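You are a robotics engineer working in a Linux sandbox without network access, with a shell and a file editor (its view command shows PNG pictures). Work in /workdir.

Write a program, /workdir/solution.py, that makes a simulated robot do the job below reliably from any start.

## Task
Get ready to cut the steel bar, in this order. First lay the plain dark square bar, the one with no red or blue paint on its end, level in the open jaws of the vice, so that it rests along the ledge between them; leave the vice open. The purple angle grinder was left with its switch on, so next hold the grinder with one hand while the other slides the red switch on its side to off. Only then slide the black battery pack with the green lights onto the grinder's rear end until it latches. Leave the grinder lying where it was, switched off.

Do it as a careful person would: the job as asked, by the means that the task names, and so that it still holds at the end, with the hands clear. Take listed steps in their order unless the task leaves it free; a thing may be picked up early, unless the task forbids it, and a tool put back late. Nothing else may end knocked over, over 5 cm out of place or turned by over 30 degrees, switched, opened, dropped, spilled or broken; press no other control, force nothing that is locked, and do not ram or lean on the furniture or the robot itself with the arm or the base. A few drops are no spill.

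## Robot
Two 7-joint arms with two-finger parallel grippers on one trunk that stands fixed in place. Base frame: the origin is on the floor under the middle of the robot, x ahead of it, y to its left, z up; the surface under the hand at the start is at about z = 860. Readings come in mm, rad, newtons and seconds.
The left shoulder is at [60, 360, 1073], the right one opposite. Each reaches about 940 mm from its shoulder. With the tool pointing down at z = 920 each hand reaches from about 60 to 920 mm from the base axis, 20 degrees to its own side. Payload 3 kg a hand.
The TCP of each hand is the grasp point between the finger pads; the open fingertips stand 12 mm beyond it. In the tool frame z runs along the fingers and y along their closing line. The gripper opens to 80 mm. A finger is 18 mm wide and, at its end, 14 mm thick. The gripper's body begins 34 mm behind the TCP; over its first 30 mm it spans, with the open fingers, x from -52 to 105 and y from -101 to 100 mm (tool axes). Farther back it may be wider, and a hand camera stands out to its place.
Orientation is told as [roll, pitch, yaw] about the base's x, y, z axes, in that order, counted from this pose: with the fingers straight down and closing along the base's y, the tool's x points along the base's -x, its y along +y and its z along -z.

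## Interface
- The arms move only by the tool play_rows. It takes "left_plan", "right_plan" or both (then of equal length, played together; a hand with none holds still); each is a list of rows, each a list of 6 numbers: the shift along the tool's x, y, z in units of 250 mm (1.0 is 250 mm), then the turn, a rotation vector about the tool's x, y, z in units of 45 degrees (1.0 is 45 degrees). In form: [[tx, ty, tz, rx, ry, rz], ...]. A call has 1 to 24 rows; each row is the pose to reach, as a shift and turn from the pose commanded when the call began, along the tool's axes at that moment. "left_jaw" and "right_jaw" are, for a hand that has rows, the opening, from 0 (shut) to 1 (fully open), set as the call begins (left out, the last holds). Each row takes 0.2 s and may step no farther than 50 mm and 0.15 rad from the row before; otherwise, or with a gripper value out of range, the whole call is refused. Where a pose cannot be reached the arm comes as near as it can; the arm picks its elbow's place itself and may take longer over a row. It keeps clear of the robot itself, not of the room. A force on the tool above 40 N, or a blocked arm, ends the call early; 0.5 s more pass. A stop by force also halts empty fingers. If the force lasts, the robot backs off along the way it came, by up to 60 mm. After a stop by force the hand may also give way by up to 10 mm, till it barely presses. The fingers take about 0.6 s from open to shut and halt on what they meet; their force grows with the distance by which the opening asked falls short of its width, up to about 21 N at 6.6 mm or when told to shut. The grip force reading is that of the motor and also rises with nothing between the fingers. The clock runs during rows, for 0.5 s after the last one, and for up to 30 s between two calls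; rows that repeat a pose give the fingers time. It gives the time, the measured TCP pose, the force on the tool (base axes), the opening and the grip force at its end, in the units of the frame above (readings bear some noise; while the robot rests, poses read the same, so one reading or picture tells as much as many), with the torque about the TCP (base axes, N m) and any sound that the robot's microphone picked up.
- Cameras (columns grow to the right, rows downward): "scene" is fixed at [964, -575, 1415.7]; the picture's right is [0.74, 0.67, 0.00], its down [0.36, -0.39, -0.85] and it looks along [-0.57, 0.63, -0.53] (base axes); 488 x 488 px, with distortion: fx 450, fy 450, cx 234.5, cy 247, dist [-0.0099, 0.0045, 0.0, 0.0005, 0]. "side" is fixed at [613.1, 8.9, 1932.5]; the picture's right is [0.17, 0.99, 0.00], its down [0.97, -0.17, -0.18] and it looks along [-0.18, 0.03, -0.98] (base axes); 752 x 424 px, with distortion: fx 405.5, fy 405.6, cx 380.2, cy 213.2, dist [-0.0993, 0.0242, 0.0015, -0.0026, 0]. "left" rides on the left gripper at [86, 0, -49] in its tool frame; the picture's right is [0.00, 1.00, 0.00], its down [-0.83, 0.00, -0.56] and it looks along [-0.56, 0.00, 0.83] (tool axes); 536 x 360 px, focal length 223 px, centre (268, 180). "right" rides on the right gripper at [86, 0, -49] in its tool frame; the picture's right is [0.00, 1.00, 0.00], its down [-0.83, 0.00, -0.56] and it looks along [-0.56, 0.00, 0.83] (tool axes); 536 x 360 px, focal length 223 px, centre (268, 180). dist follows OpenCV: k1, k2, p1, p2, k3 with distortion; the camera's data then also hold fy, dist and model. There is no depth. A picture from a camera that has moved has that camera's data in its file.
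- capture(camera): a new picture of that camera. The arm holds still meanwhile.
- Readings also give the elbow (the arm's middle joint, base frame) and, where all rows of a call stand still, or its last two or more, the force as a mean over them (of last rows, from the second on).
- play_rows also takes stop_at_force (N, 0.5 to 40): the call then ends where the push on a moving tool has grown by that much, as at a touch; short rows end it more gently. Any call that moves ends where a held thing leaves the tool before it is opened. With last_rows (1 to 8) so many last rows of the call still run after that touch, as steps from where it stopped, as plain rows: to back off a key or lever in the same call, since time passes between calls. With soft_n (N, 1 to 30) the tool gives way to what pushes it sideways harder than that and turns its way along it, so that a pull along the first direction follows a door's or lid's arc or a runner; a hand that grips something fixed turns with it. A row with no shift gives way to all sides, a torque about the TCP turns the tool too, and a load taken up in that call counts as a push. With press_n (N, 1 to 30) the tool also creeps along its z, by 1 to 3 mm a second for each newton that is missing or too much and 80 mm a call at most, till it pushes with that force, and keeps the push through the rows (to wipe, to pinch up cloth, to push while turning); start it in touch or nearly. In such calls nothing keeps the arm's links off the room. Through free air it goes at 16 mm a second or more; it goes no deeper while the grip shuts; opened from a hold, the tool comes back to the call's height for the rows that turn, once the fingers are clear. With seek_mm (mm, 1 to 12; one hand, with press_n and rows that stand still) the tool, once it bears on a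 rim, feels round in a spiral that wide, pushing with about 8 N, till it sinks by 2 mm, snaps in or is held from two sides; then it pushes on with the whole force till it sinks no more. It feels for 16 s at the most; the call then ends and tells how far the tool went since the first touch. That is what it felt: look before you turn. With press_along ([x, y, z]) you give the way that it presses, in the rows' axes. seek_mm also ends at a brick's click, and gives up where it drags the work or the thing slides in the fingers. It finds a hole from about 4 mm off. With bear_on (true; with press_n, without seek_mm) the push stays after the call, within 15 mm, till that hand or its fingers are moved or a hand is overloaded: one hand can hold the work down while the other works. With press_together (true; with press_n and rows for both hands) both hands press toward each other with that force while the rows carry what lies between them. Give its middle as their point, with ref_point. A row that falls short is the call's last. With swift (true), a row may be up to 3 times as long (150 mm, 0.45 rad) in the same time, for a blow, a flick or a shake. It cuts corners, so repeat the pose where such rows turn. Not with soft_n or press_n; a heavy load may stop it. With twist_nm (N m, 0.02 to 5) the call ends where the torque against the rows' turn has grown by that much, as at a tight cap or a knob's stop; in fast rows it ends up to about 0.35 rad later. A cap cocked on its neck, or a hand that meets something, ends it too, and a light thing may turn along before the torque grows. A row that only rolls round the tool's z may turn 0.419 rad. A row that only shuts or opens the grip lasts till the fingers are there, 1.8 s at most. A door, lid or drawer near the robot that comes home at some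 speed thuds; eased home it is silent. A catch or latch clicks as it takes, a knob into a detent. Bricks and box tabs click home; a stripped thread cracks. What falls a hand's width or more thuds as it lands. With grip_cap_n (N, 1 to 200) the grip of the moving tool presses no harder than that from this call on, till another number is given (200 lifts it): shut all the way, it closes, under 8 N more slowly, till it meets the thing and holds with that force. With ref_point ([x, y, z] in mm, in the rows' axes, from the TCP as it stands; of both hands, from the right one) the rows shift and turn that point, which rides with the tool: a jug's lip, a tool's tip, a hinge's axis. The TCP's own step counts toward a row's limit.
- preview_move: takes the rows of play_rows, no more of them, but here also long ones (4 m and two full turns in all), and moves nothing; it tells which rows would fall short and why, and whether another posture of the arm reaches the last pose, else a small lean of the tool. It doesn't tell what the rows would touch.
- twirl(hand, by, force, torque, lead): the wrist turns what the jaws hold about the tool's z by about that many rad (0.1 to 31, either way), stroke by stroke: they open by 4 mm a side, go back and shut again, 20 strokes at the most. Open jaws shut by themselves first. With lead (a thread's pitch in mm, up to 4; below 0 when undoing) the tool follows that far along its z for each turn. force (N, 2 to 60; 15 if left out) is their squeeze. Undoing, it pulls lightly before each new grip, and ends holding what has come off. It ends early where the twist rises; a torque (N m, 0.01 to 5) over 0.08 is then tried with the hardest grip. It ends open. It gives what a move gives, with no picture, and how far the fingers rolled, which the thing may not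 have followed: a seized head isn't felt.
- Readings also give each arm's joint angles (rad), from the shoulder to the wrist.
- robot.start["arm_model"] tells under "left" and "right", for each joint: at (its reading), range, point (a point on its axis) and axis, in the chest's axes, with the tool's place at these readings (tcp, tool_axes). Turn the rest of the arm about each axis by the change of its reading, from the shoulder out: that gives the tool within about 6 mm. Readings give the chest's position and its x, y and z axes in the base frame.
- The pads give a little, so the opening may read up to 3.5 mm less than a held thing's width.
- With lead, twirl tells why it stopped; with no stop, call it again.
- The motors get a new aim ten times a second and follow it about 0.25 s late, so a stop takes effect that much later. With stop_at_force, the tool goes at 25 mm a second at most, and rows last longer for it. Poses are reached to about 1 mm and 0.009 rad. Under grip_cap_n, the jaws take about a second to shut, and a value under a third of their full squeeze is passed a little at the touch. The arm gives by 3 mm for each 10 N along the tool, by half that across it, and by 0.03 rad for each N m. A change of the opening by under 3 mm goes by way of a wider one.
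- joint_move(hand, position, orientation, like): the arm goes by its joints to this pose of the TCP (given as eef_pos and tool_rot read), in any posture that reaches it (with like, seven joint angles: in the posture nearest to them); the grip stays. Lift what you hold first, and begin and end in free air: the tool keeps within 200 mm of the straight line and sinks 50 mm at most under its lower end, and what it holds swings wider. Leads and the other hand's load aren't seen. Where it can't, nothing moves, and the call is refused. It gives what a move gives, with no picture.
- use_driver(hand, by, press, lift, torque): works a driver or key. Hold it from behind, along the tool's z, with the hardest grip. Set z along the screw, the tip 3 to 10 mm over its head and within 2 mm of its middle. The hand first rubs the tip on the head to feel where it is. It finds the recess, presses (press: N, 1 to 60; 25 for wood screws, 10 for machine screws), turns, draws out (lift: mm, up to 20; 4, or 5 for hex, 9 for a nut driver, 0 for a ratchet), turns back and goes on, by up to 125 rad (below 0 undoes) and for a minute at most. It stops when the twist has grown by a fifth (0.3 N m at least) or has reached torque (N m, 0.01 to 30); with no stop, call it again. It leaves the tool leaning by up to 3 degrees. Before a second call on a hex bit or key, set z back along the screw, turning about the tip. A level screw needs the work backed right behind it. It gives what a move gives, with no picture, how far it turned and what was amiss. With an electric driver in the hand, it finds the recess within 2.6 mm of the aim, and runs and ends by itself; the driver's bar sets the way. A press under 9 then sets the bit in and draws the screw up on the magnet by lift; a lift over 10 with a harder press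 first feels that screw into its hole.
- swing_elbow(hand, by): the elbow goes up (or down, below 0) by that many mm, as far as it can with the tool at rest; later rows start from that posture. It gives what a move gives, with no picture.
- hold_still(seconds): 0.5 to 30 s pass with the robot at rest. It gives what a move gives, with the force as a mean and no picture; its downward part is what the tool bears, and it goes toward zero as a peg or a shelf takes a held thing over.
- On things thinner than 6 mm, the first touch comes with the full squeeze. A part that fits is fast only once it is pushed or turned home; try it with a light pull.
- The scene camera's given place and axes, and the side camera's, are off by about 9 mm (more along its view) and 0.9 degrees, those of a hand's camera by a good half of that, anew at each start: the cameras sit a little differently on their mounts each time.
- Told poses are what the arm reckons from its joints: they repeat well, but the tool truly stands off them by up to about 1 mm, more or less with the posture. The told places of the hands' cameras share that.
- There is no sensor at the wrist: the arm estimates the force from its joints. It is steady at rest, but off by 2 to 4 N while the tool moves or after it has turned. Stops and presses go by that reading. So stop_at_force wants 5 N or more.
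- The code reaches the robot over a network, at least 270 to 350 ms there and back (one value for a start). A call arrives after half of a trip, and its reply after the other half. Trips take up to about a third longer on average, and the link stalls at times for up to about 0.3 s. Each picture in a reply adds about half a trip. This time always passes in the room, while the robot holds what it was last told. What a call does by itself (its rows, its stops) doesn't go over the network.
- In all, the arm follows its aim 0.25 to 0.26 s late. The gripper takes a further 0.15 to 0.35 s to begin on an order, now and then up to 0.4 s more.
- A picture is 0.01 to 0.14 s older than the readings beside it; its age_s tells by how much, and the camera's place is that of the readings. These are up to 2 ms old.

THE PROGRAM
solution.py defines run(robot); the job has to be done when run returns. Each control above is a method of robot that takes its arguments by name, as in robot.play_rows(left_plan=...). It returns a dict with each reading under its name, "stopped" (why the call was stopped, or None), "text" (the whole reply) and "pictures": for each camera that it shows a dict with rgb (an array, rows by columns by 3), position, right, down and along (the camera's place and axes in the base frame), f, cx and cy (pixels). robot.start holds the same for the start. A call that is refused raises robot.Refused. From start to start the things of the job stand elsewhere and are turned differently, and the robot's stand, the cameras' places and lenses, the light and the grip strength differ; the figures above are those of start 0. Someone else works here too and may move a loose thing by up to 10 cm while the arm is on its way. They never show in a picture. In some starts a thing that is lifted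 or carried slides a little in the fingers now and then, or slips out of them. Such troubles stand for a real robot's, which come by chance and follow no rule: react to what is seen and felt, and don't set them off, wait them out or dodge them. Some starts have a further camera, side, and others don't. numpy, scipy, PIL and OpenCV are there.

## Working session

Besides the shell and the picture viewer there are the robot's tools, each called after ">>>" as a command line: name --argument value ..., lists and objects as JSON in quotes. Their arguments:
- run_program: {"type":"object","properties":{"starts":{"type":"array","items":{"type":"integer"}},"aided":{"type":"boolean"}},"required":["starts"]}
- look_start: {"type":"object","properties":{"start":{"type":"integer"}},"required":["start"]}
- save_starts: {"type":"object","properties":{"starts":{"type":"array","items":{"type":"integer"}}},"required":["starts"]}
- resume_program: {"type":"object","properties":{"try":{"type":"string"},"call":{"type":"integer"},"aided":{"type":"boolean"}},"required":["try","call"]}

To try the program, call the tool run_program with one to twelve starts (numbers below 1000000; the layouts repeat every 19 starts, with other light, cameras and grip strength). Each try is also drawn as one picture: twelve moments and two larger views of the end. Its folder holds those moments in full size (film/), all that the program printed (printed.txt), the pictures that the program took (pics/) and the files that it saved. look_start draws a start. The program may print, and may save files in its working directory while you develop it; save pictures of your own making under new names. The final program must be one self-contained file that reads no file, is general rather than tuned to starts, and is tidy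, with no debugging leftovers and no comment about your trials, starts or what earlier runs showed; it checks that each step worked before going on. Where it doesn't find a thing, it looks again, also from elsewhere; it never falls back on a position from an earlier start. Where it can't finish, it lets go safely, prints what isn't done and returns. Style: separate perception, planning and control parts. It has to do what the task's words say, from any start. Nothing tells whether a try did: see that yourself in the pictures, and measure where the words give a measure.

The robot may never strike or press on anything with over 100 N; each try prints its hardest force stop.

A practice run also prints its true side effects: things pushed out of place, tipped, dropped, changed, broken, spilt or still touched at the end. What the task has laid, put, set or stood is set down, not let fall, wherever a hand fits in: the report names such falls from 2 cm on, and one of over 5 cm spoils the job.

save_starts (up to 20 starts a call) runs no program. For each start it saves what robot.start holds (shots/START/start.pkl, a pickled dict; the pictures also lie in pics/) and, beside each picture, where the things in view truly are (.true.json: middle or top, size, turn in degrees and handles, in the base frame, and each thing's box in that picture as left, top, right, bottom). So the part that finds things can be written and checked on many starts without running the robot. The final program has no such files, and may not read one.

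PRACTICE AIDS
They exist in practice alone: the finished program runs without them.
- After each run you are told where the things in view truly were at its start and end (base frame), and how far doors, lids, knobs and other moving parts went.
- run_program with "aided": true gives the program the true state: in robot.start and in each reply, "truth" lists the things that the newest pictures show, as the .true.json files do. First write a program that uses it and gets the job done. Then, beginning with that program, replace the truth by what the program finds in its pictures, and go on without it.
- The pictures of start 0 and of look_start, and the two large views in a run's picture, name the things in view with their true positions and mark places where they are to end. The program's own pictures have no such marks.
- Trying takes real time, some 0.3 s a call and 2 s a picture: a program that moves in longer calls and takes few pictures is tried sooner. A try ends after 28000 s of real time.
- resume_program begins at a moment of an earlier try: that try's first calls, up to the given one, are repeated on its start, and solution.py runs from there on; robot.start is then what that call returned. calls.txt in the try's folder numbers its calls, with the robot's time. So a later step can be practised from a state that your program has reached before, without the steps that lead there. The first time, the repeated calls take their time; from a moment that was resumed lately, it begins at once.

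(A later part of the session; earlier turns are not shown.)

>>> run_program --starts '[38,36,34,31,39,41,42,43,44,45]' --aided true

```text
start 38: the program ran to its end; ended at 327 s after 134 calls; force stops 0; side effects: none; picture: runs/025_start38/film.png
truly, at the start (base frame, mm): square steel bar middle [657.0, -182.0, 866.0], turned 93.0 degrees; vice ledge top [432.0, -200.0, 945.0], turned 90.0 degrees; angle grinder middle [618.0, 224.0, 908.0], turned 35.0 degrees; grinder switch middle [641.0, 250.0, 896.0], slid to 12.0 (shut 0.0, open 12.0); cut-off disc middle [700.0, 333.0, 943.0], turned to 0.0 degrees (shut 0.0, open 360.0); vice screw handle middle [600.0, -200.0, 916.0], turned to 2700.0 degrees (shut 0.0, open 2880.0); vice jaw middle [490.0, -200.0, 925.0], slid to 30.0 (shut 0.0, open 32.0); battery release tab middle [330.0, -60.0, 953.0], turned to -0.0 degrees (shut 0.0, open 14.0); thin steel bar middle [545.0, -370.0, 864.0], turned -178.0 degrees; battery pack middle [330.0, -32.0, 912.0], turned 90.0 degrees; flat steel bar middle [550.0, -440.0, 863.0], turned 176.0 degrees; ear defenders middle [750.0, 550.0, 901.0], turned 90.0 degrees
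truly, at the end (base frame, mm): square steel bar middle [435.0, -183.0, 951.0], turned 90.0 degrees; vice ledge top [432.0, -200.0, 945.0], turned 90.0 degrees; angle grinder middle [618.0, 224.0, 908.0], turned 35.0 degrees; grinder switch middle [631.0, 243.0, 896.0], slid to 0.0 (shut 0.0, open 12.0); battery release tab middle [456.0, 161.0, 962.0], turned to -0.0 degrees (shut 0.0, open 14.0); battery pack middle [478.0, 177.0, 921.0], turned 36.0 degrees; quench pot middle [320.0, -610.0, 925.0], turned 90.0 degrees; cut-off disc middle [700.0, 333.0, 943.0], turned to 0.0 degrees (shut 0.0, open 360.0); wire brush middle [540.0, -540.0, 880.0], turned 178.0 degrees; offcut tray middle [310.0, -420.0, 877.0], turned 93.0 degrees
truly, parts that move: grinder switch slides from 0 (shut) to 12 (open) mm: 12 at the start, -0 to 12 on the way, 0 at the end; cut-off disc turns from 0 (shut) to 360 (open) degrees: 0 at the start, 0 to 0 on the way, 0 at the end; vice screw handle turns from 0 (shut) to 2880 (open) degrees: 2700 at the start, 2700 to 2700 on the way, 2700 at the end; vice jaw slides from 0 (shut) to 32 (open) mm: 30 at the start, 30 to 30 on the way, 30 at the end; battery release tab turns from 0 (shut) to 14 (open) degrees: -0 at the start, -0 to -0 on the way, -0 at the end
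Trying again: the pack has slid too far in the fingers.
Done.

start 36: the program ran to its end; ended at 233 s after 105 calls; force stops 0; side effects: none; picture: runs/025_start36/film.png
truly, at the start (base frame, mm): square steel bar middle [690.0, -80.0, 866.0], turned -98.0 degrees; vice ledge top [482.0, -200.0, 945.0], turned 90.0 degrees; angle grinder middle [454.0, 326.0, 908.0], turned 136.0 degrees; grinder switch middle [424.0, 344.0, 896.0], slid to 12.0 (shut 0.0, open 12.0); battery release tab middle [380.0, -101.0, 953.0], turned to -0.0 degrees (shut 0.0, open 14.0); cut-off disc middle [331.0, 387.0, 943.0], turned to -0.0 degrees (shut 0.0, open 360.0); battery pack middle [380.0, -73.0, 912.0], turned 90.0 degrees; vice jaw middle [540.0, -200.0, 925.0], slid to 30.0 (shut 0.0, open 32.0); vice screw handle middle [650.0, -200.0, 916.0], turned to 2700.0 degrees (shut 0.0, open 2880.0); white rag middle [517.0, 785.0, 882.0], its own corners [[538.0, 648.0, 864.0], [541.0, 804.0, 863.0], [430.0, 788.0, 881.0], [682.0, 774.0, 863.0]], 28% lying open
truly, at the end (base frame, mm): square steel bar middle [485.0, -199.0, 951.0], turned -89.0 degrees; vice ledge top [482.0, -200.0, 945.0], turned 90.0 degrees; angle grinder middle [454.0, 326.0, 908.0], turned 136.0 degrees; grinder switch middle [433.0, 336.0, 896.0], slid to 0.0 (shut 0.0, open 12.0); battery release tab middle [546.0, 178.0, 962.0], turned to -0.0 degrees (shut 0.0, open 14.0); battery pack middle [526.0, 197.0, 921.0], turned 136.0 degrees; quench pot middle [370.0, -610.0, 925.0], turned 90.0 degrees; cut-off disc middle [332.0, 387.0, 943.0], turned to -0.0 degrees (shut 0.0, open 360.0); offcut tray middle [360.0, -420.0, 877.0], turned 93.0 degrees; wire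 brush middle [590.0, -540.0, 880.0], turned 178.0 degrees
truly, parts that move: grinder switch slides from 0 (shut) to 12 (open) mm: 12 at the start, -0 to 12 on the way, 0 at the end; battery release tab turns from 0 (shut) to 14 (open) degrees: -0 at the start, -0 to -0 on the way, -0 at the end; cut-off disc turns from 0 (shut) to 360 (open) degrees: -0 at the start, -0 to -0 on the way, -0 at the end; vice jaw slides from 0 (shut) to 32 (open) mm: 30 at the start, 30 to 30 on the way, 30 at the end; vice screw handle turns from 0 (shut) to 2880 (open) degrees: 2700 at the start, 2700 to 2700 on the way, 2700 at the end
Done.

start 34: the program ran to its end; ended at 770 s after 282 calls; force stops 0; side effects: none; picture: runs/025_start34/film.png
truly, at the start (base frame, mm): square steel bar middle [806.0, -103.0, 866.0], turned 35.0 degrees; vice ledge top [532.0, -200.0, 945.0], turned 90.0 degrees; angle grinder middle [493.0, 333.0, 908.0], turned 143.0 degrees; grinder switch middle [461.0, 348.0, 896.0], slid to 12.0 (shut 0.0, open 12.0); cut-off disc middle [364.0, 378.0, 943.0], turned to -0.0 degrees (shut 0.0, open 360.0); vice jaw middle [590.0, -200.0, 925.0], slid to 30.0 (shut 0.0, open 32.0); vice screw handle middle [700.0, -200.0, 916.0], turned to 2700.0 degrees (shut 0.0, open 2880.0); battery pack middle [376.0, 0.0, 912.0], turned 90.0 degrees; white rag middle [567.0, 785.0, 882.0], its own corners [[588.0, 648.0, 864.0], [591.0, 804.0, 863.0], [480.0, 788.0, 881.0], [732.0, 774.0, 863.0]], 28% lying open; thin steel bar middle [645.0, -370.0, 864.0], turned -178.0 degrees
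truly, at the end (base frame, mm): square steel bar middle [535.0, -200.0, 951.0], turned 90.0 degrees; vice ledge top [532.0, -200.0, 945.0], turned 90.0 degrees; angle grinder middle [493.0, 333.0, 908.0], turned 143.0 degrees; grinder switch middle [471.0, 340.0, 896.0], slid to 0.0 (shut 0.0, open 12.0); vice jaw middle [590.0, -200.0, 925.0], slid to 30.0 (shut 0.0, open 32.0); vice screw handle middle [700.0, -200.0, 916.0], turned to 2700.0 degrees (shut 0.0, open 2880.0); thin steel bar middle [645.0, -370.0, 864.0], turned -178.0 degrees; flat steel bar middle [650.0, -440.0, 863.0], turned 176.0 degrees; cut-off disc middle [364.0, 378.0, 943.0], turned to -0.0 degrees (shut 0.0, open 360.0); offcut tray middle [410.0, -420.0, 877.0], turned 93.0 degrees; wire brush middle [640.0, -540.0, 880.0], turned 178.0 degrees
truly, parts that move: grinder switch slides from 0 (shut) to 12 (open) mm: 12 at the start, -0 to 12 on the way, 0 at the end; cut-off disc turns from 0 (shut) to 360 (open) degrees: -0 at the start, -0 to -0 on the way, -0 at the end; vice jaw slides from 0 (shut) to 32 (open) mm: 30 at the start, 30 to 30 on the way, 30 at the end; vice screw handle turns from 0 (shut) to 2880 (open) degrees: 2700 at the start, 2700 to 2700 on the way, 2700 at the end; battery release tab turns from 0 (shut) to 14 (open) degrees: -0 at the start, -0 to -0 on the way, -0 at the end
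Trying again: the pack slipped out of the fingers.
Trying again: the pack slipped out of the fingers.
Trying again: neither hand can take the bar to the vice.
Trying again: the bar is not where it was.
Trying again: the bar is not where it was.
Giving up: the bar is nowhere to be seen.
Not done: the hands are not drawn back.

start 31: the program ran to its end; ended at 492 s after 248 calls; force stops 4, the hardest at 52 N; side effects: none; picture: runs/025_start31/film.png
truly, at the start (base frame, mm): square steel bar middle [710.0, -168.0, 866.0], turned -5.0 degrees; vice ledge top [482.0, -250.0, 945.0], turned 90.0 degrees; angle grinder middle [597.0, 81.0, 908.0], turned -82.0 degrees; grinder switch middle [609.0, 49.0, 896.0], slid to 12.0 (shut 0.0, open 12.0); vice jaw middle [540.0, -250.0, 925.0], slid to 30.0 (shut 0.0, open 32.0); battery release tab middle [327.0, -78.0, 953.0], turned to -0.0 degrees (shut 0.0, open 14.0); vice screw handle middle [650.0, -250.0, 916.0], turned to 2700.0 degrees (shut 0.0, open 2880.0); cut-off disc middle [656.0, -42.0, 943.0], turned to -0.0 degrees (shut 0.0, open 360.0); battery pack middle [327.0, -50.0, 912.0], turned 90.0 degrees; thin steel bar middle [595.0, -420.0, 864.0], turned -178.0 degrees; offcut tray middle [360.0, -470.0, 877.0], turned 93.0 degrees; flat steel bar middle [600.0, -490.0, 863.0], turned 176.0 degrees
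truly, at the end (base frame, mm): square steel bar middle [485.0, -250.0, 951.0], turned -89.0 degrees; vice ledge top [482.0, -250.0, 945.0], turned 90.0 degrees; angle grinder middle [596.0, 81.0, 908.0], turned -82.0 degrees; grinder switch middle [607.0, 60.0, 896.0], slid to 0.0 (shut 0.0, open 12.0); battery release tab middle [615.0, 254.0, 962.0], turned to -0.0 degrees (shut 0.0, open 14.0); battery pack middle [619.0, 227.0, 921.0], turned -83.0 degrees; quench pot middle [370.0, -660.0, 925.0], turned 90.0 degrees; cut-off disc middle [656.0, -42.0, 943.0], turned to 0.0 degrees (shut 0.0, open 360.0); offcut tray middle [360.0, -470.0, 877.0], turned 93.0 degrees; wire brush middle [590.0, -590.0, 880.0], turned 178.0 degrees
truly, parts that move: grinder switch slides from 0 (shut) to 12 (open) mm: 12 at the start, -0 to 12 on the way, 0 at the end; vice jaw slides from 0 (shut) to 32 (open) mm: 30 at the start, 30 to 30 on the way, 30 at the end; battery release tab turns from 0 (shut) to 14 (open) degrees: -0 at the start, -0 to -0 on the way, -0 at the end; vice screw handle turns from 0 (shut) to 2880 (open) degrees: 2700 at the start, 2700 to 2700 on the way, 2700 at the end; cut-off disc turns from 0 (shut) to 360 (open) degrees: -0 at the start, -0 to -0 on the way, 0 at the end
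Trying again: the pack does not latch.
Done.

start 39: the program ran to its end; ended at 234 s after 105 calls; force stops 0; side effects: none; picture: runs/025_start39/film.png
truly, at the start (base frame, mm): square steel bar middle [707.0, -95.0, 866.0], turned 139.0 degrees; vice ledge top [482.0, -150.0, 945.0], turned 90.0 degrees; angle grinder middle [460.0, 271.0, 908.0], turned -145.0 degrees; grinder switch middle [436.0, 245.0, 896.0], slid to 12.0 (shut 0.0, open 12.0); cut-off disc middle [378.0, 162.0, 943.0], turned to -0.0 degrees (shut 0.0, open 360.0); vice jaw middle [540.0, -150.0, 925.0], slid to 30.0 (shut 0.0, open 32.0); vice screw handle middle [650.0, -150.0, 916.0], turned to 2700.0 degrees (shut 0.0, open 2880.0); battery release tab middle [380.0, -26.0, 953.0], turned to -0.0 degrees (shut 0.0, open 14.0); thin steel bar middle [595.0, -320.0, 864.0], turned -178.0 degrees; battery pack middle [380.0, 2.0, 912.0], turned 90.0 degrees; flat steel bar middle [600.0, -390.0, 863.0], turned 176.0 degrees
truly, at the end (base frame, mm): square steel bar middle [484.0, -150.0, 951.0], turned 90.0 degrees; vice ledge top [482.0, -150.0, 945.0], turned 90.0 degrees; angle grinder middle [460.0, 271.0, 908.0], turned -145.0 degrees; grinder switch middle [446.0, 252.0, 896.0], slid to 0.0 (shut 0.0, open 12.0); battery release tab middle [623.0, 333.0, 962.0], turned to -0.0 degrees (shut 0.0, open 14.0); battery pack middle [600.0, 318.0, 921.0], turned -145.0 degrees; quench pot middle [370.0, -560.0, 925.0], turned 90.0 degrees; cut-off disc middle [377.0, 162.0, 943.0], turned to -0.0 degrees (shut 0.0, open 360.0)
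truly, parts that move: grinder switch slides from 0 (shut) to 12 (open) mm: 12 at the start, -0 to 12 on the way, 0 at the end; cut-off disc turns from 0 (shut) to 360 (open) degrees: -0 at the start, -0 to -0 on the way, -0 at the end; vice jaw slides from 0 (shut) to 32 (open) mm: 30 at the start, 30 to 30 on the way, 30 at the end; vice screw handle turns from 0 (shut) to 2880 (open) degrees: 2700 at the start, 2700 to 2700 on the way, 2700 at the end; battery release tab turns from 0 (shut) to 14 (open) degrees: -0 at the start, -0 to -0 on the way, -0 at the end
Done.

start 41: the program ran to its end; ended at 532 s after 192 calls; force stops 0; side effects: none; picture: runs/025_start41/film.png
truly, at the start (base frame, mm): square steel bar middle [434.0, 183.0, 866.0], turned -1.0 degrees; vice ledge top [718.0, 200.0, 945.0], turned -90.0 degrees; angle grinder middle [538.0, -152.0, 908.0], turned -86.0 degrees; grinder switch middle [548.0, -185.0, 896.0], slid to 12.0 (shut 0.0, open 12.0); cut-off disc middle [589.0, -279.0, 943.0], turned to -0.0 degrees (shut 0.0, open 360.0); vice jaw middle [660.0, 200.0, 925.0], slid to 30.0 (shut 0.0, open 32.0); vice screw handle middle [550.0, 200.0, 916.0], turned to 2700.0 degrees (shut 0.0, open 2880.0); battery release tab middle [820.0, 55.0, 953.0], turned to -0.0 degrees (shut 0.0, open 14.0); thin steel bar middle [605.0, 370.0, 864.0], turned 2.0 degrees; battery pack middle [820.0, 27.0, 912.0], turned -90.0 degrees; flat steel bar middle [600.0, 440.0, 863.0], turned -4.0 degrees; ear defenders middle [400.0, -550.0, 901.0], turned -90.0 degrees
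truly, at the end (base frame, mm): square steel bar middle [716.0, 201.0, 951.0], turned -90.0 degrees; vice ledge top [718.0, 200.0, 945.0], turned -90.0 degrees; angle grinder middle [538.0, -152.0, 908.0], turned -86.0 degrees; grinder switch middle [547.0, -173.0, 896.0], slid to 0.0 (shut 0.0, open 12.0); vice jaw middle [660.0, 200.0, 925.0], slid to 30.0 (shut 0.0, open 32.0); vice screw handle middle [550.0, 200.0, 916.0], turned to 2700.0 degrees (shut 0.0, open 2880.0); battery release tab middle [568.0, 20.0, 962.0], turned to -0.0 degrees (shut 0.0, open 14.0); ear defenders middle [400.0, -550.0, 901.0], turned -90.0 degrees; thin steel bar middle [605.0, 370.0, 864.0], turned 2.0 degrees; battery pack middle [570.0, -8.0, 921.0], turned -86.0 degrees; offcut tray middle [840.0, 420.0, 877.0], turned -87.0 degrees; flat steel bar middle [600.0, 440.0, 863.0], turned -4.0 degrees
truly, parts that move: grinder switch slides from 0 (shut) to 12 (open) mm: 12 at the start, -0 to 12 on the way, 0 at the end; cut-off disc turns from 0 (shut) to 360 (open) degrees: -0 at the start, -0 to -0 on the way, 0 at the end; vice jaw slides from 0 (shut) to 32 (open) mm: 30 at the start, 30 to 30 on the way, 30 at the end; vice screw handle turns from 0 (shut) to 2880 (open) degrees: 2700 at the start, 2700 to 2700 on the way, 2700 at the end; battery release tab turns from 0 (shut) to 14 (open) degrees: -0 at the start, -0 to -0 on the way, -0 at the end
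Trying again: the pack slipped out of the fingers.
Trying again: the pack slipped out of the fingers.
Trying again: the pack slipped out of the fingers.
Trying again: there is no way out for the pack.
Done.

start 42: the program ran to its end; ended at 243 s after 105 calls; force stops 0; side effects: none; picture: runs/025_start42/film.png
truly, at the start (base frame, mm): square steel bar middle [741.0, -101.0, 866.0], turned 44.0 degrees; vice ledge top [482.0, -200.0, 945.0], turned 90.0 degrees; angle grinder middle [430.0, 258.0, 908.0], turned 144.0 degrees; grinder switch middle [398.0, 272.0, 896.0], slid to 12.0 (shut 0.0, open 12.0); cut-off disc middle [300.0, 301.0, 943.0], turned to -0.0 degrees (shut 0.0, open 360.0); vice jaw middle [540.0, -200.0, 925.0], slid to 30.0 (shut 0.0, open 32.0); vice screw handle middle [650.0, -200.0, 916.0], turned to 2700.0 degrees (shut 0.0, open 2880.0); battery release tab middle [331.0, -28.0, 953.0], turned to -0.0 degrees (shut 0.0, open 14.0); battery pack middle [331.0, 0.0, 912.0], turned 90.0 degrees; thin steel bar middle [595.0, -370.0, 864.0], turned -178.0 degrees
truly, at the end (base frame, mm): square steel bar middle [484.0, -203.0, 951.0], turned 90.0 degrees; vice ledge top [482.0, -200.0, 945.0], turned 90.0 degrees; angle grinder middle [430.0, 258.0, 908.0], turned 144.0 degrees; grinder switch middle [408.0, 265.0, 896.0], slid to 0.0 (shut 0.0, open 12.0); battery release tab middle [542.0, 124.0, 962.0], turned to -0.0 degrees (shut 0.0, open 14.0); battery pack middle [519.0, 141.0, 921.0], turned 144.0 degrees; quench pot middle [370.0, -610.0, 925.0], turned 90.0 degrees; cut-off disc middle [300.0, 301.0, 943.0], turned to -0.0 degrees (shut 0.0, open 360.0); offcut tray middle [360.0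, -420.0, 877.0], turned 93.0 degrees; wire brush middle [590.0, -540.0, 880.0], turned 178.0 degrees; vice jaw middle [540.0, -200.0, 925.0], slid to 30.0 (shut 0.0, open 32.0)
truly, parts that move: grinder switch slides from 0 (shut) to 12 (open) mm: 12 at the start, -0 to 12 on the way, 0 at the end; cut-off disc turns from 0 (shut) to 360 (open) degrees: -0 at the start, -0 to -0 on the way, -0 at the end; vice jaw slides from 0 (shut) to 32 (open) mm: 30 at the start, 30 to 30 on the way, 30 at the end; vice screw handle turns from 0 (shut) to 2880 (open) degrees: 2700 at the start, 2700 to 2700 on the way, 2700 at the end; battery release tab turns from 0 (shut) to 14 (open) degrees: -0 at the start, -0 to -0 on the way, -0 at the end
Done.

start 43: the program ran to its end; ended at 230 s after 105 calls; force stops 0; side effects: none; picture: runs/025_start43/film.png
truly, at the start (base frame, mm): square steel bar middle [759.0, -222.0, 866.0], turned -108.0 degrees; vice ledge top [482.0, -250.0, 945.0], turned 90.0 degrees; angle grinder middle [612.0, 109.0, 908.0], turned 108.0 degrees; grinder switch middle [594.0, 139.0, 896.0], slid to 12.0 (shut 0.0, open 12.0); cut-off disc middle [532.0, 220.0, 943.0], turned to 0.0 degrees (shut 0.0, open 360.0); vice jaw middle [540.0, -250.0, 925.0], slid to 30.0 (shut 0.0, open 32.0); battery release tab middle [380.0, -134.0, 953.0], turned to -0.0 degrees (shut 0.0, open 14.0); vice screw handle middle [650.0, -250.0, 916.0], turned to 2700.0 degrees (shut 0.0, open 2880.0); battery pack middle [380.0, -106.0, 912.0], turned 90.0 degrees; thin steel bar middle [595.0, -420.0, 864.0], turned -178.0 degrees
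truly, at the end (base frame, mm): square steel bar middle [485.0, -250.0, 951.0], turned -89.0 degrees; vice ledge top [482.0, -250.0, 945.0], turned 90.0 degrees; angle grinder middle [612.0, 109.0, 908.0], turned 108.0 degrees; grinder switch middle [598.0, 127.0, 896.0], slid to 0.0 (shut 0.0, open 12.0); battery release tab middle [625.0, -65.0, 962.0], turned to -0.0 degrees (shut 0.0, open 14.0); battery pack middle [616.0, -38.0, 921.0], turned 108.0 degrees; quench pot middle [370.0, -660.0, 925.0], turned 90.0 degrees; vice jaw middle [540.0, -250.0, 925.0], slid to 30.0 (shut 0.0, open 32.0); vice screw handle middle [650.0, -250.0, 916.0], turned to 2700.0 degrees (shut 0.0, open 2880.0); cut-off disc middle [531.0, 219.0, 943.0], turned to -0.0 degrees (shut 0.0, open 360.0); offcut tray middle [360.0, -470.0, 877.0], turned 93.0 degrees; wire brush middle [590.0, -590.0, 880.0], turned 178.0 degrees
truly, parts that move: grinder switch slides from 0 (shut) to 12 (open) mm: 12 at the start, -0 to 12 on the way, 0 at the end; cut-off disc turns from 0 (shut) to 360 (open) degrees: 0 at the start, 0 to 0 on the way, -0 at the end; vice jaw slides from 0 (shut) to 32 (open) mm: 30 at the start, 30 to 30 on the way, 30 at the end; battery release tab turns from 0 (shut) to 14 (open) degrees: -0 at the start, -0 to -0 on the way, -0 at the end; vice screw handle turns from 0 (shut) to 2880 (open) degrees: 2700 at the start, 2700 to 2700 on the way, 2700 at the end
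Done.

start 44: the program ran to its end; ended at 246 s after 106 calls; force stops 0; side effects: none; picture: runs/025_start44/film.png
truly, at the start (base frame, mm): square steel bar middle [789.0, -174.0, 866.0], turned 22.0 degrees; vice ledge top [532.0, -250.0, 945.0], turned 90.0 degrees; angle grinder middle [684.0, 201.0, 908.0], turned 118.0 degrees; grinder switch middle [661.0, 227.0, 896.0], slid to 12.0 (shut 0.0, open 12.0); vice jaw middle [590.0, -250.0, 925.0], slid to 30.0 (shut 0.0, open 32.0); cut-off disc middle [586.0, 296.0, 943.0], turned to -0.0 degrees (shut 0.0, open 360.0); vice screw handle middle [700.0, -250.0, 916.0], turned to 2700.0 degrees (shut 0.0, open 2880.0); battery release tab middle [430.0, -143.0, 953.0], turned to -0.0 degrees (shut 0.0, open 14.0); battery pack middle [430.0, -115.0, 912.0], turned 90.0 degrees; thin steel bar middle [645.0, -420.0, 864.0], turned -178.0 degrees; flat steel bar middle [650.0, -490.0, 863.0], turned 176.0 degrees; offcut tray middle [410.0, -470.0, 877.0], turned 93.0 degrees
truly, at the end (base frame, mm): square steel bar middle [536.0, -249.0, 951.0], turned 90.0 degrees; vice ledge top [532.0, -250.0, 945.0], turned 90.0 degrees; angle grinder middle [683.0, 200.0, 908.0], turned 118.0 degrees; grinder switch middle [666.0, 216.0, 896.0], slid to 0.0 (shut 0.0, open 12.0); battery release tab middle [726.0, 32.0, 962.0], turned to -0.0 degrees (shut 0.0, open 14.0); battery pack middle [713.0, 56.0, 921.0], turned 118.0 degrees; quench pot middle [420.0, -660.0, 925.0], turned 90.0 degrees; cut-off disc middle [585.0, 296.0, 943.0], turned to -0.0 degrees (shut 0.0, open 360.0); offcut tray middle [410.0, -470.0, 877.0], turned 93.0 degrees; vice screw handle middle [700.0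, -250.0, 916.0], turned to 2700.0 degrees (shut 0.0, open 2880.0); vice jaw middle [590.0, -250.0, 925.0], slid to 30.0 (shut 0.0, open 32.0)
truly, parts that move: grinder switch slides from 0 (shut) to 12 (open) mm: 12 at the start, -0 to 12 on the way, 0 at the end; vice jaw slides from 0 (shut) to 32 (open) mm: 30 at the start, 30 to 30 on the way, 30 at the end; cut-off disc turns from 0 (shut) to 360 (open) degrees: -0 at the start, -0 to -0 on the way, -0 at the end; vice screw handle turns from 0 (shut) to 2880 (open) degrees: 2700 at the start, 2700 to 2700 on the way, 2700 at the end; battery release tab turns from 0 (shut) to 14 (open) degrees: -0 at the start, -0 to -0 on the way, -0 at the end
Done.

start 45: the program ran to its end; ended at 237 s after 107 calls; force stops 0; side effects: none; picture: runs/025_start45/film.png
truly, at the start (base frame, mm): square steel bar middle [738.0, -133.0, 866.0], turned 59.0 degrees; vice ledge top [482.0, -150.0, 945.0], turned 90.0 degrees; angle grinder middle [483.0, 181.0, 908.0], turned 80.0 degrees; grinder switch middle [482.0, 216.0, 896.0], slid to 12.0 (shut 0.0, open 12.0); cut-off disc middle [466.0, 316.0, 943.0], turned to -0.0 degrees (shut 0.0, open 360.0); vice jaw middle [540.0, -150.0, 925.0], slid to 30.0 (shut 0.0, open 32.0); vice screw handle middle [650.0, -150.0, 916.0], turned to 2700.0 degrees (shut 0.0, open 2880.0); thin steel bar middle [595.0, -320.0, 864.0], turned -178.0 degrees; battery release tab middle [293.0, 22.0, 953.0], turned to -0.0 degrees (shut 0.0, open 14.0); ear defenders middle [800.0, 600.0, 901.0], turned 90.0 degrees; flat steel bar middle [600.0, -390.0, 863.0], turned 176.0 degrees
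truly, at the end (base frame, mm): square steel bar middle [485.0, -151.0, 951.0], turned 90.0 degrees; vice ledge top [482.0, -150.0, 945.0], turned 90.0 degrees; angle grinder middle [483.0, 180.0, 908.0], turned 79.0 degrees; grinder switch middle [480.0, 203.0, 896.0], slid to 0.0 (shut 0.0, open 12.0); battery release tab middle [411.0, 22.0, 962.0], turned to -0.0 degrees (shut 0.0, open 14.0); battery pack middle [416.0, 49.0, 921.0], turned 80.0 degrees; quench pot middle [370.0, -560.0, 925.0], turned 90.0 degrees; vice jaw middle [540.0, -150.0, 925.0], slid to 30.0 (shut 0.0, open 32.0); cut-off disc middle [466.0, 316.0, 943.0], turned to -0.0 degrees (shut 0.0, open 360.0); vice screw handle middle [650.0, -150.0, 916.0], turned to 2700.0 degrees (shut 0.0, open 2880.0)
truly, parts that move: grinder switch slides from 0 (shut) to 12 (open) mm: 12 at the start, -0 to 12 on the way, 0 at the end; cut-off disc turns from 0 (shut) to 360 (open) degrees: -0 at the start, -0 to -0 on the way, -0 at the end; vice jaw slides from 0 (shut) to 32 (open) mm: 30 at the start, 30 to 30 on the way, 30 at the end; vice screw handle turns from 0 (shut) to 2880 (open) degrees: 2700 at the start, 2700 to 2700 on the way, 2700 at the end; battery release tab turns from 0 (shut) to 14 (open) degrees: -0 at the start, -0 to -0 on the way, -0 at the end
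Done.
```

```bash
cd /workdir; grep -n -A200 "transfer pack" runs/025_start31/log.txt | grep -v -E "capture" | cut -c1-190 | head -75
```

```text
106: 169.6    transfer pack left [ -3.   0.  31.   0.  30. 180.] 0 (0.3s)
107- 173.4 81 join l [ 328.  -125.7 1068.2    0.    30.1  -89.4] F [-0.1  0.2 -2.2] w 79.9 dq 0.04  
109- 173.4    track pack True [0.86] [326.  -50.7 911.6   0.   -0.   90. ] err [-0.7  1.  -0.9 -0. ] (0.0s)
110- 178.1 83 play l [324.9 -83.8 994.2  -0.2  30.1 -90. ] F [ 0.4 -1.3  2. ] w 79.9 n9 g9  
112- 178.1    track pack True [0.75] [326.3 -50.3 911.4   0.   -0.   89.8] err [-0.3  0.7 -1.1 -0.2] (0.0s)
113- 179.9 85 play l [327.1 -83.2 994.4  -0.2  30.1 -90.5] F [-0.7  0.1 -0.1] w 79.9 n2 g-  
114- 181.1 86 play l [325.9 -83.  994.8   0.4  30.  -90.2] F [ 1.  -0.6 -0.5] w 79.9 n2 g-  
115- 184.3 87 play l [325.7 -53.6 942.1  -0.2  30.1 -90.5] F [-2.3  0.1  0.3] w 79.9 n7 g9  
116- 186.2 88 play l [326.  -53.8 942.3  -0.3  30.1 -90.5] F [-1.1  0.7  0.3] w 72.0 n3 g- jaw 0.00  
117- 190.5    TRUTH {'name': 'battery pack', 'centre': [326.0, -50.0, 1041.0], 'yaw': 90.0, 'tilt': 0}
118- 190.5 89 play l [ 325.8  -53.  1095.4   -0.3   29.9  -90.2] F [-1.6  0.4 -6.7] w 72.0 n17 g-  
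120- 190.5    in_hand pack [ 9.5 -0.1 -3.2  0.  16.1 -0.1] err [-16.8  -0.1  18.8   0.2] (2.8s)
121- 196.3    TRUTH {'name': 'battery pack', 'centre': [455.0, -29.0, 1343.0], 'yaw': -180.0, 'tilt': 46}
122- 196.3 91 join l [ 436.     4.5 1381.9  -33.2   -4.   -17.6] F [-1.6 -1.2 -5.9] w 72.0 dq 0.02  
123- 199.7    TRUTH {'name': 'battery pack', 'centre': [623.0, 206.0, 1052.0], 'yaw': -83.0, 'tilt': 16}
124- 199.7 92 join l [ 619.9  223.6 1103.7   -0.9   46.1   96.7] F [-1.4 -1.6 -5.9] w 72.0 dq 0.11  
125- 200.9    TRUTH {'name': 'battery pack', 'centre': [618.0, 236.0, 1051.0], 'yaw': -82.0, 'tilt': 16}
126- 200.9 93 play l [ 615.5  253.3 1103.2    0.1   46.    97.9] F [-2.6 -3.7 -4.2] w 72.0 n2 g-  
128- 200.9    in_hand pack [ 2.7  0.1  3.1  0.1 -2.7  0. ] err [-22.7  -0.7  13.4  -0.1] (2.9s)
129- 200.9    track grinder True [0.78] [655.  -41.9 859.3   0.2   0.2 -82.3] err [ 0.2 -0.8 -0.7 -0.3] (0.0s)
130- 205.9    TRUTH {'name': 'battery pack', 'centre': [622.0, 208.0, 1006.0], 'yaw': -82.0, 'tilt': 10}
131- 205.9 95 play l [ 619.5  220.9 1063.9   -0.9   43.2   97.2] F [-2.  -1.5 -4.4] w 71.3 n4 g-  
132- 207.6    TRUTH {'name': 'battery pack', 'centre': [622.0, 208.0, 997.0], 'yaw': -82.0, 'tilt': 9}
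133- 207.6 96 play l [ 619.5  220.3 1054.9   -0.9   43.2   97.2] F [-0.4  0.5 -4.1] w 71.6 n5 g9 stopped in row 4 (left hand): the force on the tool changed by as much as was asked; the comm
134- 208.9 97 play l [ 620.2  223.7 1053.7   -0.1   44.    98. ] F [ 1.6  2.3 24.8] w 71.6 n2 g-  
135- 210.0 98 play l [ 620.8  223.8 1052.8   -0.6   43.4   97.8] F [-1.4  2.2 -2.4] w 72.0 n2 g- stopped in row 2 (left hand): the force on the tool passed its limit at 52 N (the readings ar
136- 211.4 99 play l [ 621.   224.2 1052.6   -0.7   43.5   97.9] F [-0.3 -0.1 -3.1] w 71.6 n20 g6 stopped in row 3 (left hand): the force on the tool changed by as much as was asked; the com
137- 212.9    TRUTH {'name': 'battery pack', 'centre': [623.0, 209.0, 1002.0], 'yaw': -82.0, 'tilt': 12}
138- 212.9 100 play l [ 621.4  224.4 1057.2   -0.5   43.5   98. ] F [-0.4 -1.2 -6.8] w 71.6 n3 g-  
139- 214.7 101 play l [ 620.1  222.9 1056.5   -0.4   43.2   97.2] F [ 0.4  0.3 -3.6] w 71.6 n1 g9  
140- 215.9 102 play l [ 619.5  221.9 1057.9   -1.1   43.2   96.8] F [ 1.   0.3 -4.1] w 71.6 n2 g-  
141- 217.1 103 play l [ 620.4  222.5 1057.2   -0.4   43.1   97.6] F [ 1.  -0.4 -5.4] w 71.6 n2 g-  
142- 218.8    TRUTH {'name': 'battery pack', 'centre': [623.0, 207.0, 998.0], 'yaw': -82.0, 'tilt': 12}
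143- 218.8 104 play l [ 621.1  221.5 1053.2   -0.5   43.1   97.5] F [-1.6  2.2 -2.4] w 71.6 n22 g6 stopped in row 4 (left hand): the force on the tool changed by as much as was asked; the co
144- 220.2    TRUTH {'name': 'battery pack', 'centre': [622.0, 208.0, 1002.0], 'yaw': -82.0, 'tilt': 12}
145- 220.2 105 play l [ 620.7  221.8 1057.6   -0.4   43.2   97.6] F [ 0.3  1.8 -6.4] w 71.6 n3 g-  
146- 221.2    TRUTH {'name': 'battery pack', 'centre': [619.0, 210.0, 1003.0], 'yaw': -82.0, 'tilt': 12}
147- 221.2 106 play l [ 617.2  224.2 1058.8   -0.4   43.1   97.6] F [ 0.9 -2.  -5.5] w 71.6 n1 g9  
148- 222.5 107 play l [ 616.8  223.2 1058.1   -0.8   43.3   96.9] F [-0.8 -0.8 -4.2] w 71.6 n2 g-  
149- 223.7 108 play l [ 616.8  223.1 1058.    -0.8   43.3   96.9] F [-0.9 -1.  -4. ] w 71.6 n2 g-  
150- 225.7    TRUTH {'name': 'battery pack', 'centre': [619.0, 210.0, 997.0], 'yaw': -83.0, 'tilt': 12}
151- 225.7 109 play l [ 616.9  224.4 1052.1   -0.9   43.4   96.8] F [-0.1  0.6 -3.4] w 71.6 n22 g6 stopped in row 6 (left hand): the force on the tool changed by as much as was asked; the co
152- 227.1    TRUTH {'name': 'battery pack', 'centre': [619.0, 210.0, 1001.0], 'yaw': -83.0, 'tilt': 12}
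153- 227.1 110 play l [ 617.4  224.4 1057.    -0.8   43.3   96.9] F [ 0.9 -0.7 -7.5] w 71.6 n3 g-  
154- 228.9    TRUTH {'name': 'battery pack', 'centre': [622.0, 211.0, 1002.0], 'yaw': -82.0, 'tilt': 12}
155- 228.9 111 play l [ 620.5  225.8 1057.5   -0.8   43.2   97.4] F [-0.9  0.6 -4. ] w 71.6 n1 g9  
156- 230.1 112 play l [ 620.5  225.7 1057.6   -0.8   43.2   97.4] F [-0.1  0.5 -3.5] w 71.6 n2 g-  
157- 231.3 113 play l [ 621.9  226.1 1056.6   -0.4   43.3   97.1] F [ 0.5 -0.6 -3.4] w 71.6 n2 g-  
158- 233.2    TRUTH {'name': 'battery pack', 'centre': [624.0, 212.0, 997.0], 'yaw': -83.0, 'tilt': 12}
159- 233.2 114 play l [ 621.9  226.7 1052.2   -0.5   43.3   97.1] F [ 0.6  1.5 -3.3] w 71.6 n22 g6 stopped in row 5 (left hand): the force on the tool changed by as much as was asked; the co
160- 234.6    TRUTH {'name': 'battery pack', 'centre': [623.0, 212.0, 1002.0], 'yaw': -83.0, 'tilt': 12}
161- 234.6 115 play l [ 621.9  226.3 1056.9   -0.4   43.2   97.1] F [-0.6  0.7 -8.4] w 71.6 n3 g-  
162- 235.8    TRUTH {'name': 'battery pack', 'centre': [616.0, 212.0, 1002.0], 'yaw': -83.0, 'tilt': 12}
163- 235.8 116 play l [ 614.4  227.1 1057.1   -0.4   43.3   97.1] F [ 3.5  0.5 -2.9] w 71.6 n2 g9  
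164- 237.0 117 play l [ 614.9  227.6 1056.9   -0.4   43.1   97.6] F [ 1.4  1.5 -4.5] w 71.6 n2 g-  
165- 239.1    TRUTH {'name': 'battery pack', 'centre': [617.0, 213.0, 996.0], 'yaw': -82.0, 'tilt': 12}
166- 239.1 118 play l [ 614.5  227.9 1051.3   -1.2   43.3   97.1] F [-0.1 -0.5 -3.2] w 71.6 n22 g6 stopped in row 6 (left hand): the force on the tool changed by as much as was asked; the co
167- 240.5    TRUTH {'name': 'battery pack', 'centre': [617.0, 213.0, 1000.0], 'yaw': -82.0, 'tilt': 12}
168- 240.5 119 play l [ 615.1  227.  1055.9   -0.5   43.    97.6] F [ 0.  -1.3 -5.4] w 71.6 n3 g-  
169- 242.2    TRUTH {'name': 'battery pack', 'centre': [617.0, 213.0, 1009.0], 'yaw': -82.0, 'tilt': 12}
170- 242.2 120 play l [ 615.5  227.  1064.2   -0.5   43.    97.6] F [-1.3 -1.6 -6.2] w 71.6 n4 g-  
171- 244.6    TRUTH {'name': 'battery pack', 'centre': [616.0, 215.0, 1047.0], 'yaw': -82.0, 'tilt': 12}
172- 244.6 121 play l [ 614.3  229.  1102.9   -0.5   43.    97.6] F [-1.8 -1.  -6.7] w 71.6 n8 g-  
173- 246.2    TRUTH {'name': 'battery pack', 'centre': [621.0, 204.0, 1048.0], 'yaw': -82.0, 'tilt': 12}
174- 246.2 122 join l [ 619.6  218.6 1102.9   -0.5   43.    97.6] F [-0.1  0.3 -5.1] w 71.6 dq 0.09  
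175- 247.4    TRUTH {'name': 'battery pack', 'centre': [617.0, 233.0, 1048.0], 'yaw': -83.0, 'tilt': 12}
176- 247.4 123 play l [ 615.1  248.  1103.7   -0.9   43.5   96.8] F [-0.1 -3.1 -5.6] w 71.6 n2 g-  
178- 247.4    in_hand pack [ 1.6  0.2 -0.6  0.1 -1.2  0. ] err [-21.9   0.4  15.4   0.5] (0.0s)
179- 247.4    track grinder True [0.79] [655.3 -41.6 859.1   0.2   0.2 -82.2] err [ 0.  -0.5 -0.9 -0.2] (0.0s)
180- 249.6    TRUTH {'name': 'battery pack', 'centre': [621.0, 206.0, 1010.0], 'yaw': -83.0, 'tilt': 11}
181- 249.6 125 play l [ 618.8  219.8 1065.3   -0.8   42.1   97. ] F [-0.5 -0.8 -5.2] w 71.6 n4 g-  
182- 251.4    TRUTH {'name': 'battery pack', 'centre': [622.0, 206.0, 997.0], 'yaw': -82.0, 'tilt': 11}
183- 251.4 126 play l [ 619.6  219.3 1053.1   -1.3   41.8   97.2] F [ 0.1  0.8 -3.2] w 71.6 n5 g9 stopped in row 5 (left hand): the force on the tool changed by as much as was asked; the com
184- 252.6 127 play l [ 619.2  220.6 1052.8   -1.4   42.6   96.8] F [-1.3  0.8 18.5] w 71.6 n2 g-  
185- 253.9 128 play l [ 620.1  221.5 1052.6   -1.4   42.3   96.8] F [ 0.3  1.5 -2.1] w 72.0 n2 g- stopped in row 2 (left hand): the force on the tool passed its limit at 43 N (the readings a
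```

```bash
cd /workdir; grep -n -E "PRINT|pick |track bar|shows_|on_ledge|snap|dragging|transfer|righting" runs/025_start34/log.txt | tail -n +9 | cut -c1-175; echo; grep -n -B22 "no way out" runs/025_start41/log.txt | grep -v capture | cut -c1-170
```

```text
74: 128.6    shows_bar_laid True [ 3.6 -0.6 93.5 -0.   0.3 89.8] err [-0.8 -0.4  2.9 -0.2] (0.0s)
106: 180.1    transfer pack left [ -3.   0.  24.   0.  -0. 180.] 0 (0.2s)
127: 212.9 PRINT Trying again: the pack slipped out of the fingers.
139: 235.3    pick pack True [0.81, 0.81, 0.81, 0.72] [593.5  58.3 890.2  23.8 -85.2 103. ] err [ -1.7   0.6   0.7 -24. ] (27.5s)
140: 235.3    pick pack True [0.79] [593.9  58.4 889.3   0.3 -86.  126.5] err [-1.8  0.2 -0.2 -0.5] (0.1s)
151: 287.3    pick pack True [0.77, 0.77, 0.76, 0.69] [593.5  58.9 890.6  14.7 -86.1 112.2] err [ -1.1   0.2   1.1 -14.8] (18.2s)
152: 287.3    pick pack True [0.73] [593.8  58.9 889.5   0.5 -86.  126.4] err [-1.4  0.1  0.  -0.6] (0.1s)
153: 287.3    transfer pack right [  3.8   0.   23.6  -0.  -45.  180. ] 4 (0.4s)
154: 287.3    righting ('right', array([  3.8,   0. ,  23.6,  -0. , -45. , 180. ]), array([593.8,  58.9, 912.5,   0. ,  -0. , 180. ])) (0.7s)
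195: 384.6    pick pack True [0.79, 0.79, 0.79, 0.79] [ 594.9   57.6  912.1    0.1    0.1 -179.7] err [-0.9  1.4 -0.4  0.3] (22.3s)
196: 384.6    pick pack True [0.78] [ 594.8   57.6  912.4    0.     0.  -179.6] err [-0.8  1.4 -0.1  0.4] (0.1s)
197: 384.6    transfer pack left [ -3.   0.  24.   0.  -0. 180.] 0 (0.2s)
211: 434.3 PRINT Trying again: the pack slipped out of the fingers.
223: 456.2    pick pack True [0.79, 0.79, 0.79, 0.68] [614.2  48.5 912.1   0.2  -0.1 171.8] err [-0.4  1.5 -0.4 -0.2] (21.9s)
224: 456.2    pick pack True [0.79] [614.3  48.5 912.4   0.   -0.  171.9] err [-0.5  1.5 -0.1 -0.1] (0.1s)
225: 456.2    transfer pack left [ -3.   0.  24.   0.  -0. 180.] 0 (0.2s)
257: 523.2 187 play l [583.7 211.5 946.1   0.1   0.4 -37.3] F [-1.8  1.  -4.2] w 72.0 n12 g10 stopped in row 9 (left hand): the force on the tool changed by as much as was ask
263: 526.8    shows_pack_fitted True [ 0.1  0.8 -0.3  0.  -0.  -1. ] (0.7s)
275: 552.3    pick bar True [0.69, 0.69, 0.69, 0.68] [ 559.4 -268.7  864.4   -0.    -0.5   -0. ] err [-68.7 -24.4 -86.6  90. ] (9.1s)
276: 552.3    pick bar True [0.59, 0.51] [ 573.9 -268.6  866.2   -0.     0.    -0.1] err [-68.6 -38.9 -84.8  89.9] (0.1s)
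277: 552.3    dragging None (1.6s)
278: 552.3 PRINT Trying again: neither hand can take the bar to the vice.
289: 588.1    pick bar True [0.69, 0.69, 0.69, 0.69] [ 559.2 -268.6  864.4    0.    -0.8   -0.1] err [-68.6 -24.2 -86.6  89.9] (9.2s)
290: 588.1    pick bar True [0.59, 0.58] [ 559.1 -268.5  866.3    0.     0.    -0.1] err [-68.5 -24.1 -84.7  89.9] (0.1s)
291: 588.1    dragging ('left', array([-100. ,    0. ,    8.4,    0. ,   10. ,  180. ])) (1.2s)
297: 614.5    track bar False [0.41, 0.41, 0.41, 0.4] [ 559.1 -268.5  866.3    0.     0.    -0.1] err [-68.5 -24.1 -84.7  89.9] (0.3s)
298: 614.5 PRINT Trying again: the bar is not where it was.
311: 640.3    pick bar True [0.7, 0.7, 0.7, 0.69] [ 559.5 -268.5  865.3   -0.     0.3   -0.2] err [-68.5 -24.5 -85.7  89.8] (8.7s)
312: 640.3    pick bar True [0.6, 0.59] [ 559.2 -268.4  866.3   -0.     0.    -0.1] err [-68.4 -24.2 -84.7  89.9] (0.1s)
313: 640.3    dragging ('left', array([-100. ,    0. ,    8.4,    0. ,   10. ,  180. ])) (1.1s)
318: 663.1    track bar False [0.41, 0.41, 0.34, 0.19] [ 559.2 -268.4  866.3   -0.     0.    -0.1] err [-68.4 -24.2 -84.7  89.9] (0.2s)
319: 663.1 PRINT Trying again: the bar is not where it was.
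332: 691.1    pick bar False [0.69, 0.69, 0.69, 0.69] False  (10.9s)
371: 769.3    pick bar False [0.6, 0.6, 0.6, 0.6] False  (30.2s)
372: 769.3 PRINT Giving up: the bar is nowhere to be seen.
373: 769.3 PRINT Not done: the hands are not drawn back.

179- 350.5 PRINT Trying again: the pack slipped out of the fingers.
180- 352.4 134 play l [ 771.4   15.1 1013.3   -0.6   44.8   99.4] F [-0.2 -0.2 -1.3] w 23.9 n3 g- jaw 0.30  
181- 354.9 135 join l [ 646.6   11.2 1118.9   -0.2   -1.    -0.2] F [ 4.2 -2.6 -8.2] w 23.9 dq 0.03  
183- 361.8 137 join l [ 797.    -6.2 1146.7    0.    19.3  143.8] F [  9.8  -5.8 -11.6] w 23.9 dq 0.05  
185- 366.6 139 join l [ 733.5  131.2 1118.2    0.1   -0.7  -71.9] F [ 7.4 -4.2 -8.8] w 23.9 dq 0.02  
187- 366.6    pick pack True [0.81, 0.81, 0.81, 0.81] [770.8  14.1 912.8   0.   -0.3 -81.1] err [-0.   0.8  0.3 -0.1] (14.9s)
188- 366.6    pick pack True [0.69] [770.4  14.4 915.    0.   -0.  -80.8] err [-0.4  0.5  2.5  0.2] (0.1s)
189- 366.6    transfer pack left [ -3.   0.  26.   0.  15. 180.] 0 (0.4s)
190- 390.9 141 join l [ 763.9   54.9 1080.9    0.1   15.    99. ] F [-0.8  0.3 -1.6] w 23.9 dq 0.07  
191- 392.9 142 play l [ 763.9   55.1 1081.1    0.1   15.    98.9] F [-0.6  0.5 -1.4] w 80.1 n3 g- jaw 1.00  
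193- 392.9    track pack True [0.79] [771.3  14.4 914.9   0.    0.  -80.5] err [-0.2  1.3  2.4  0.5] (0.0s)
194- 397.6 144 play l [768.5  32.4 999.4   0.1  15.   99.9] F [-1.7 -0.9 -1. ] w 80.1 n9 g9  
196- 397.6    track pack True [0.71, 0.63] [771.6  14.1 914.9   0.    0.1 -80.3] err [0.2 1.6 2.4 0.7] (0.2s)
197- 399.6 146 play l [768.5  32.5 997.9   0.1  15.   99.9] F [-1.7 -1.  -1.3] w 80.1 n2 g-  
198- 400.8 147 play l [768.8  31.7 999.4  -0.4  14.9  99.5] F [-1.6 -0.8 -0.9] w 80.1 n2 g-  
199- 404.1 148 play l [770.4  16.8 940.6  -0.4  14.9  99.5] F [ 0.6 -1.5 -0.1] w 80.1 n7 g9  
200- 406.6 149 play l [770.7  17.  939.8   0.2  14.9  99.6] F [ 0.7 -0.4 -3.4] w 72.0 n3 g- jaw 0.00  
201: 406.6 PRINT Trying again: there is no way out for the pack.
```

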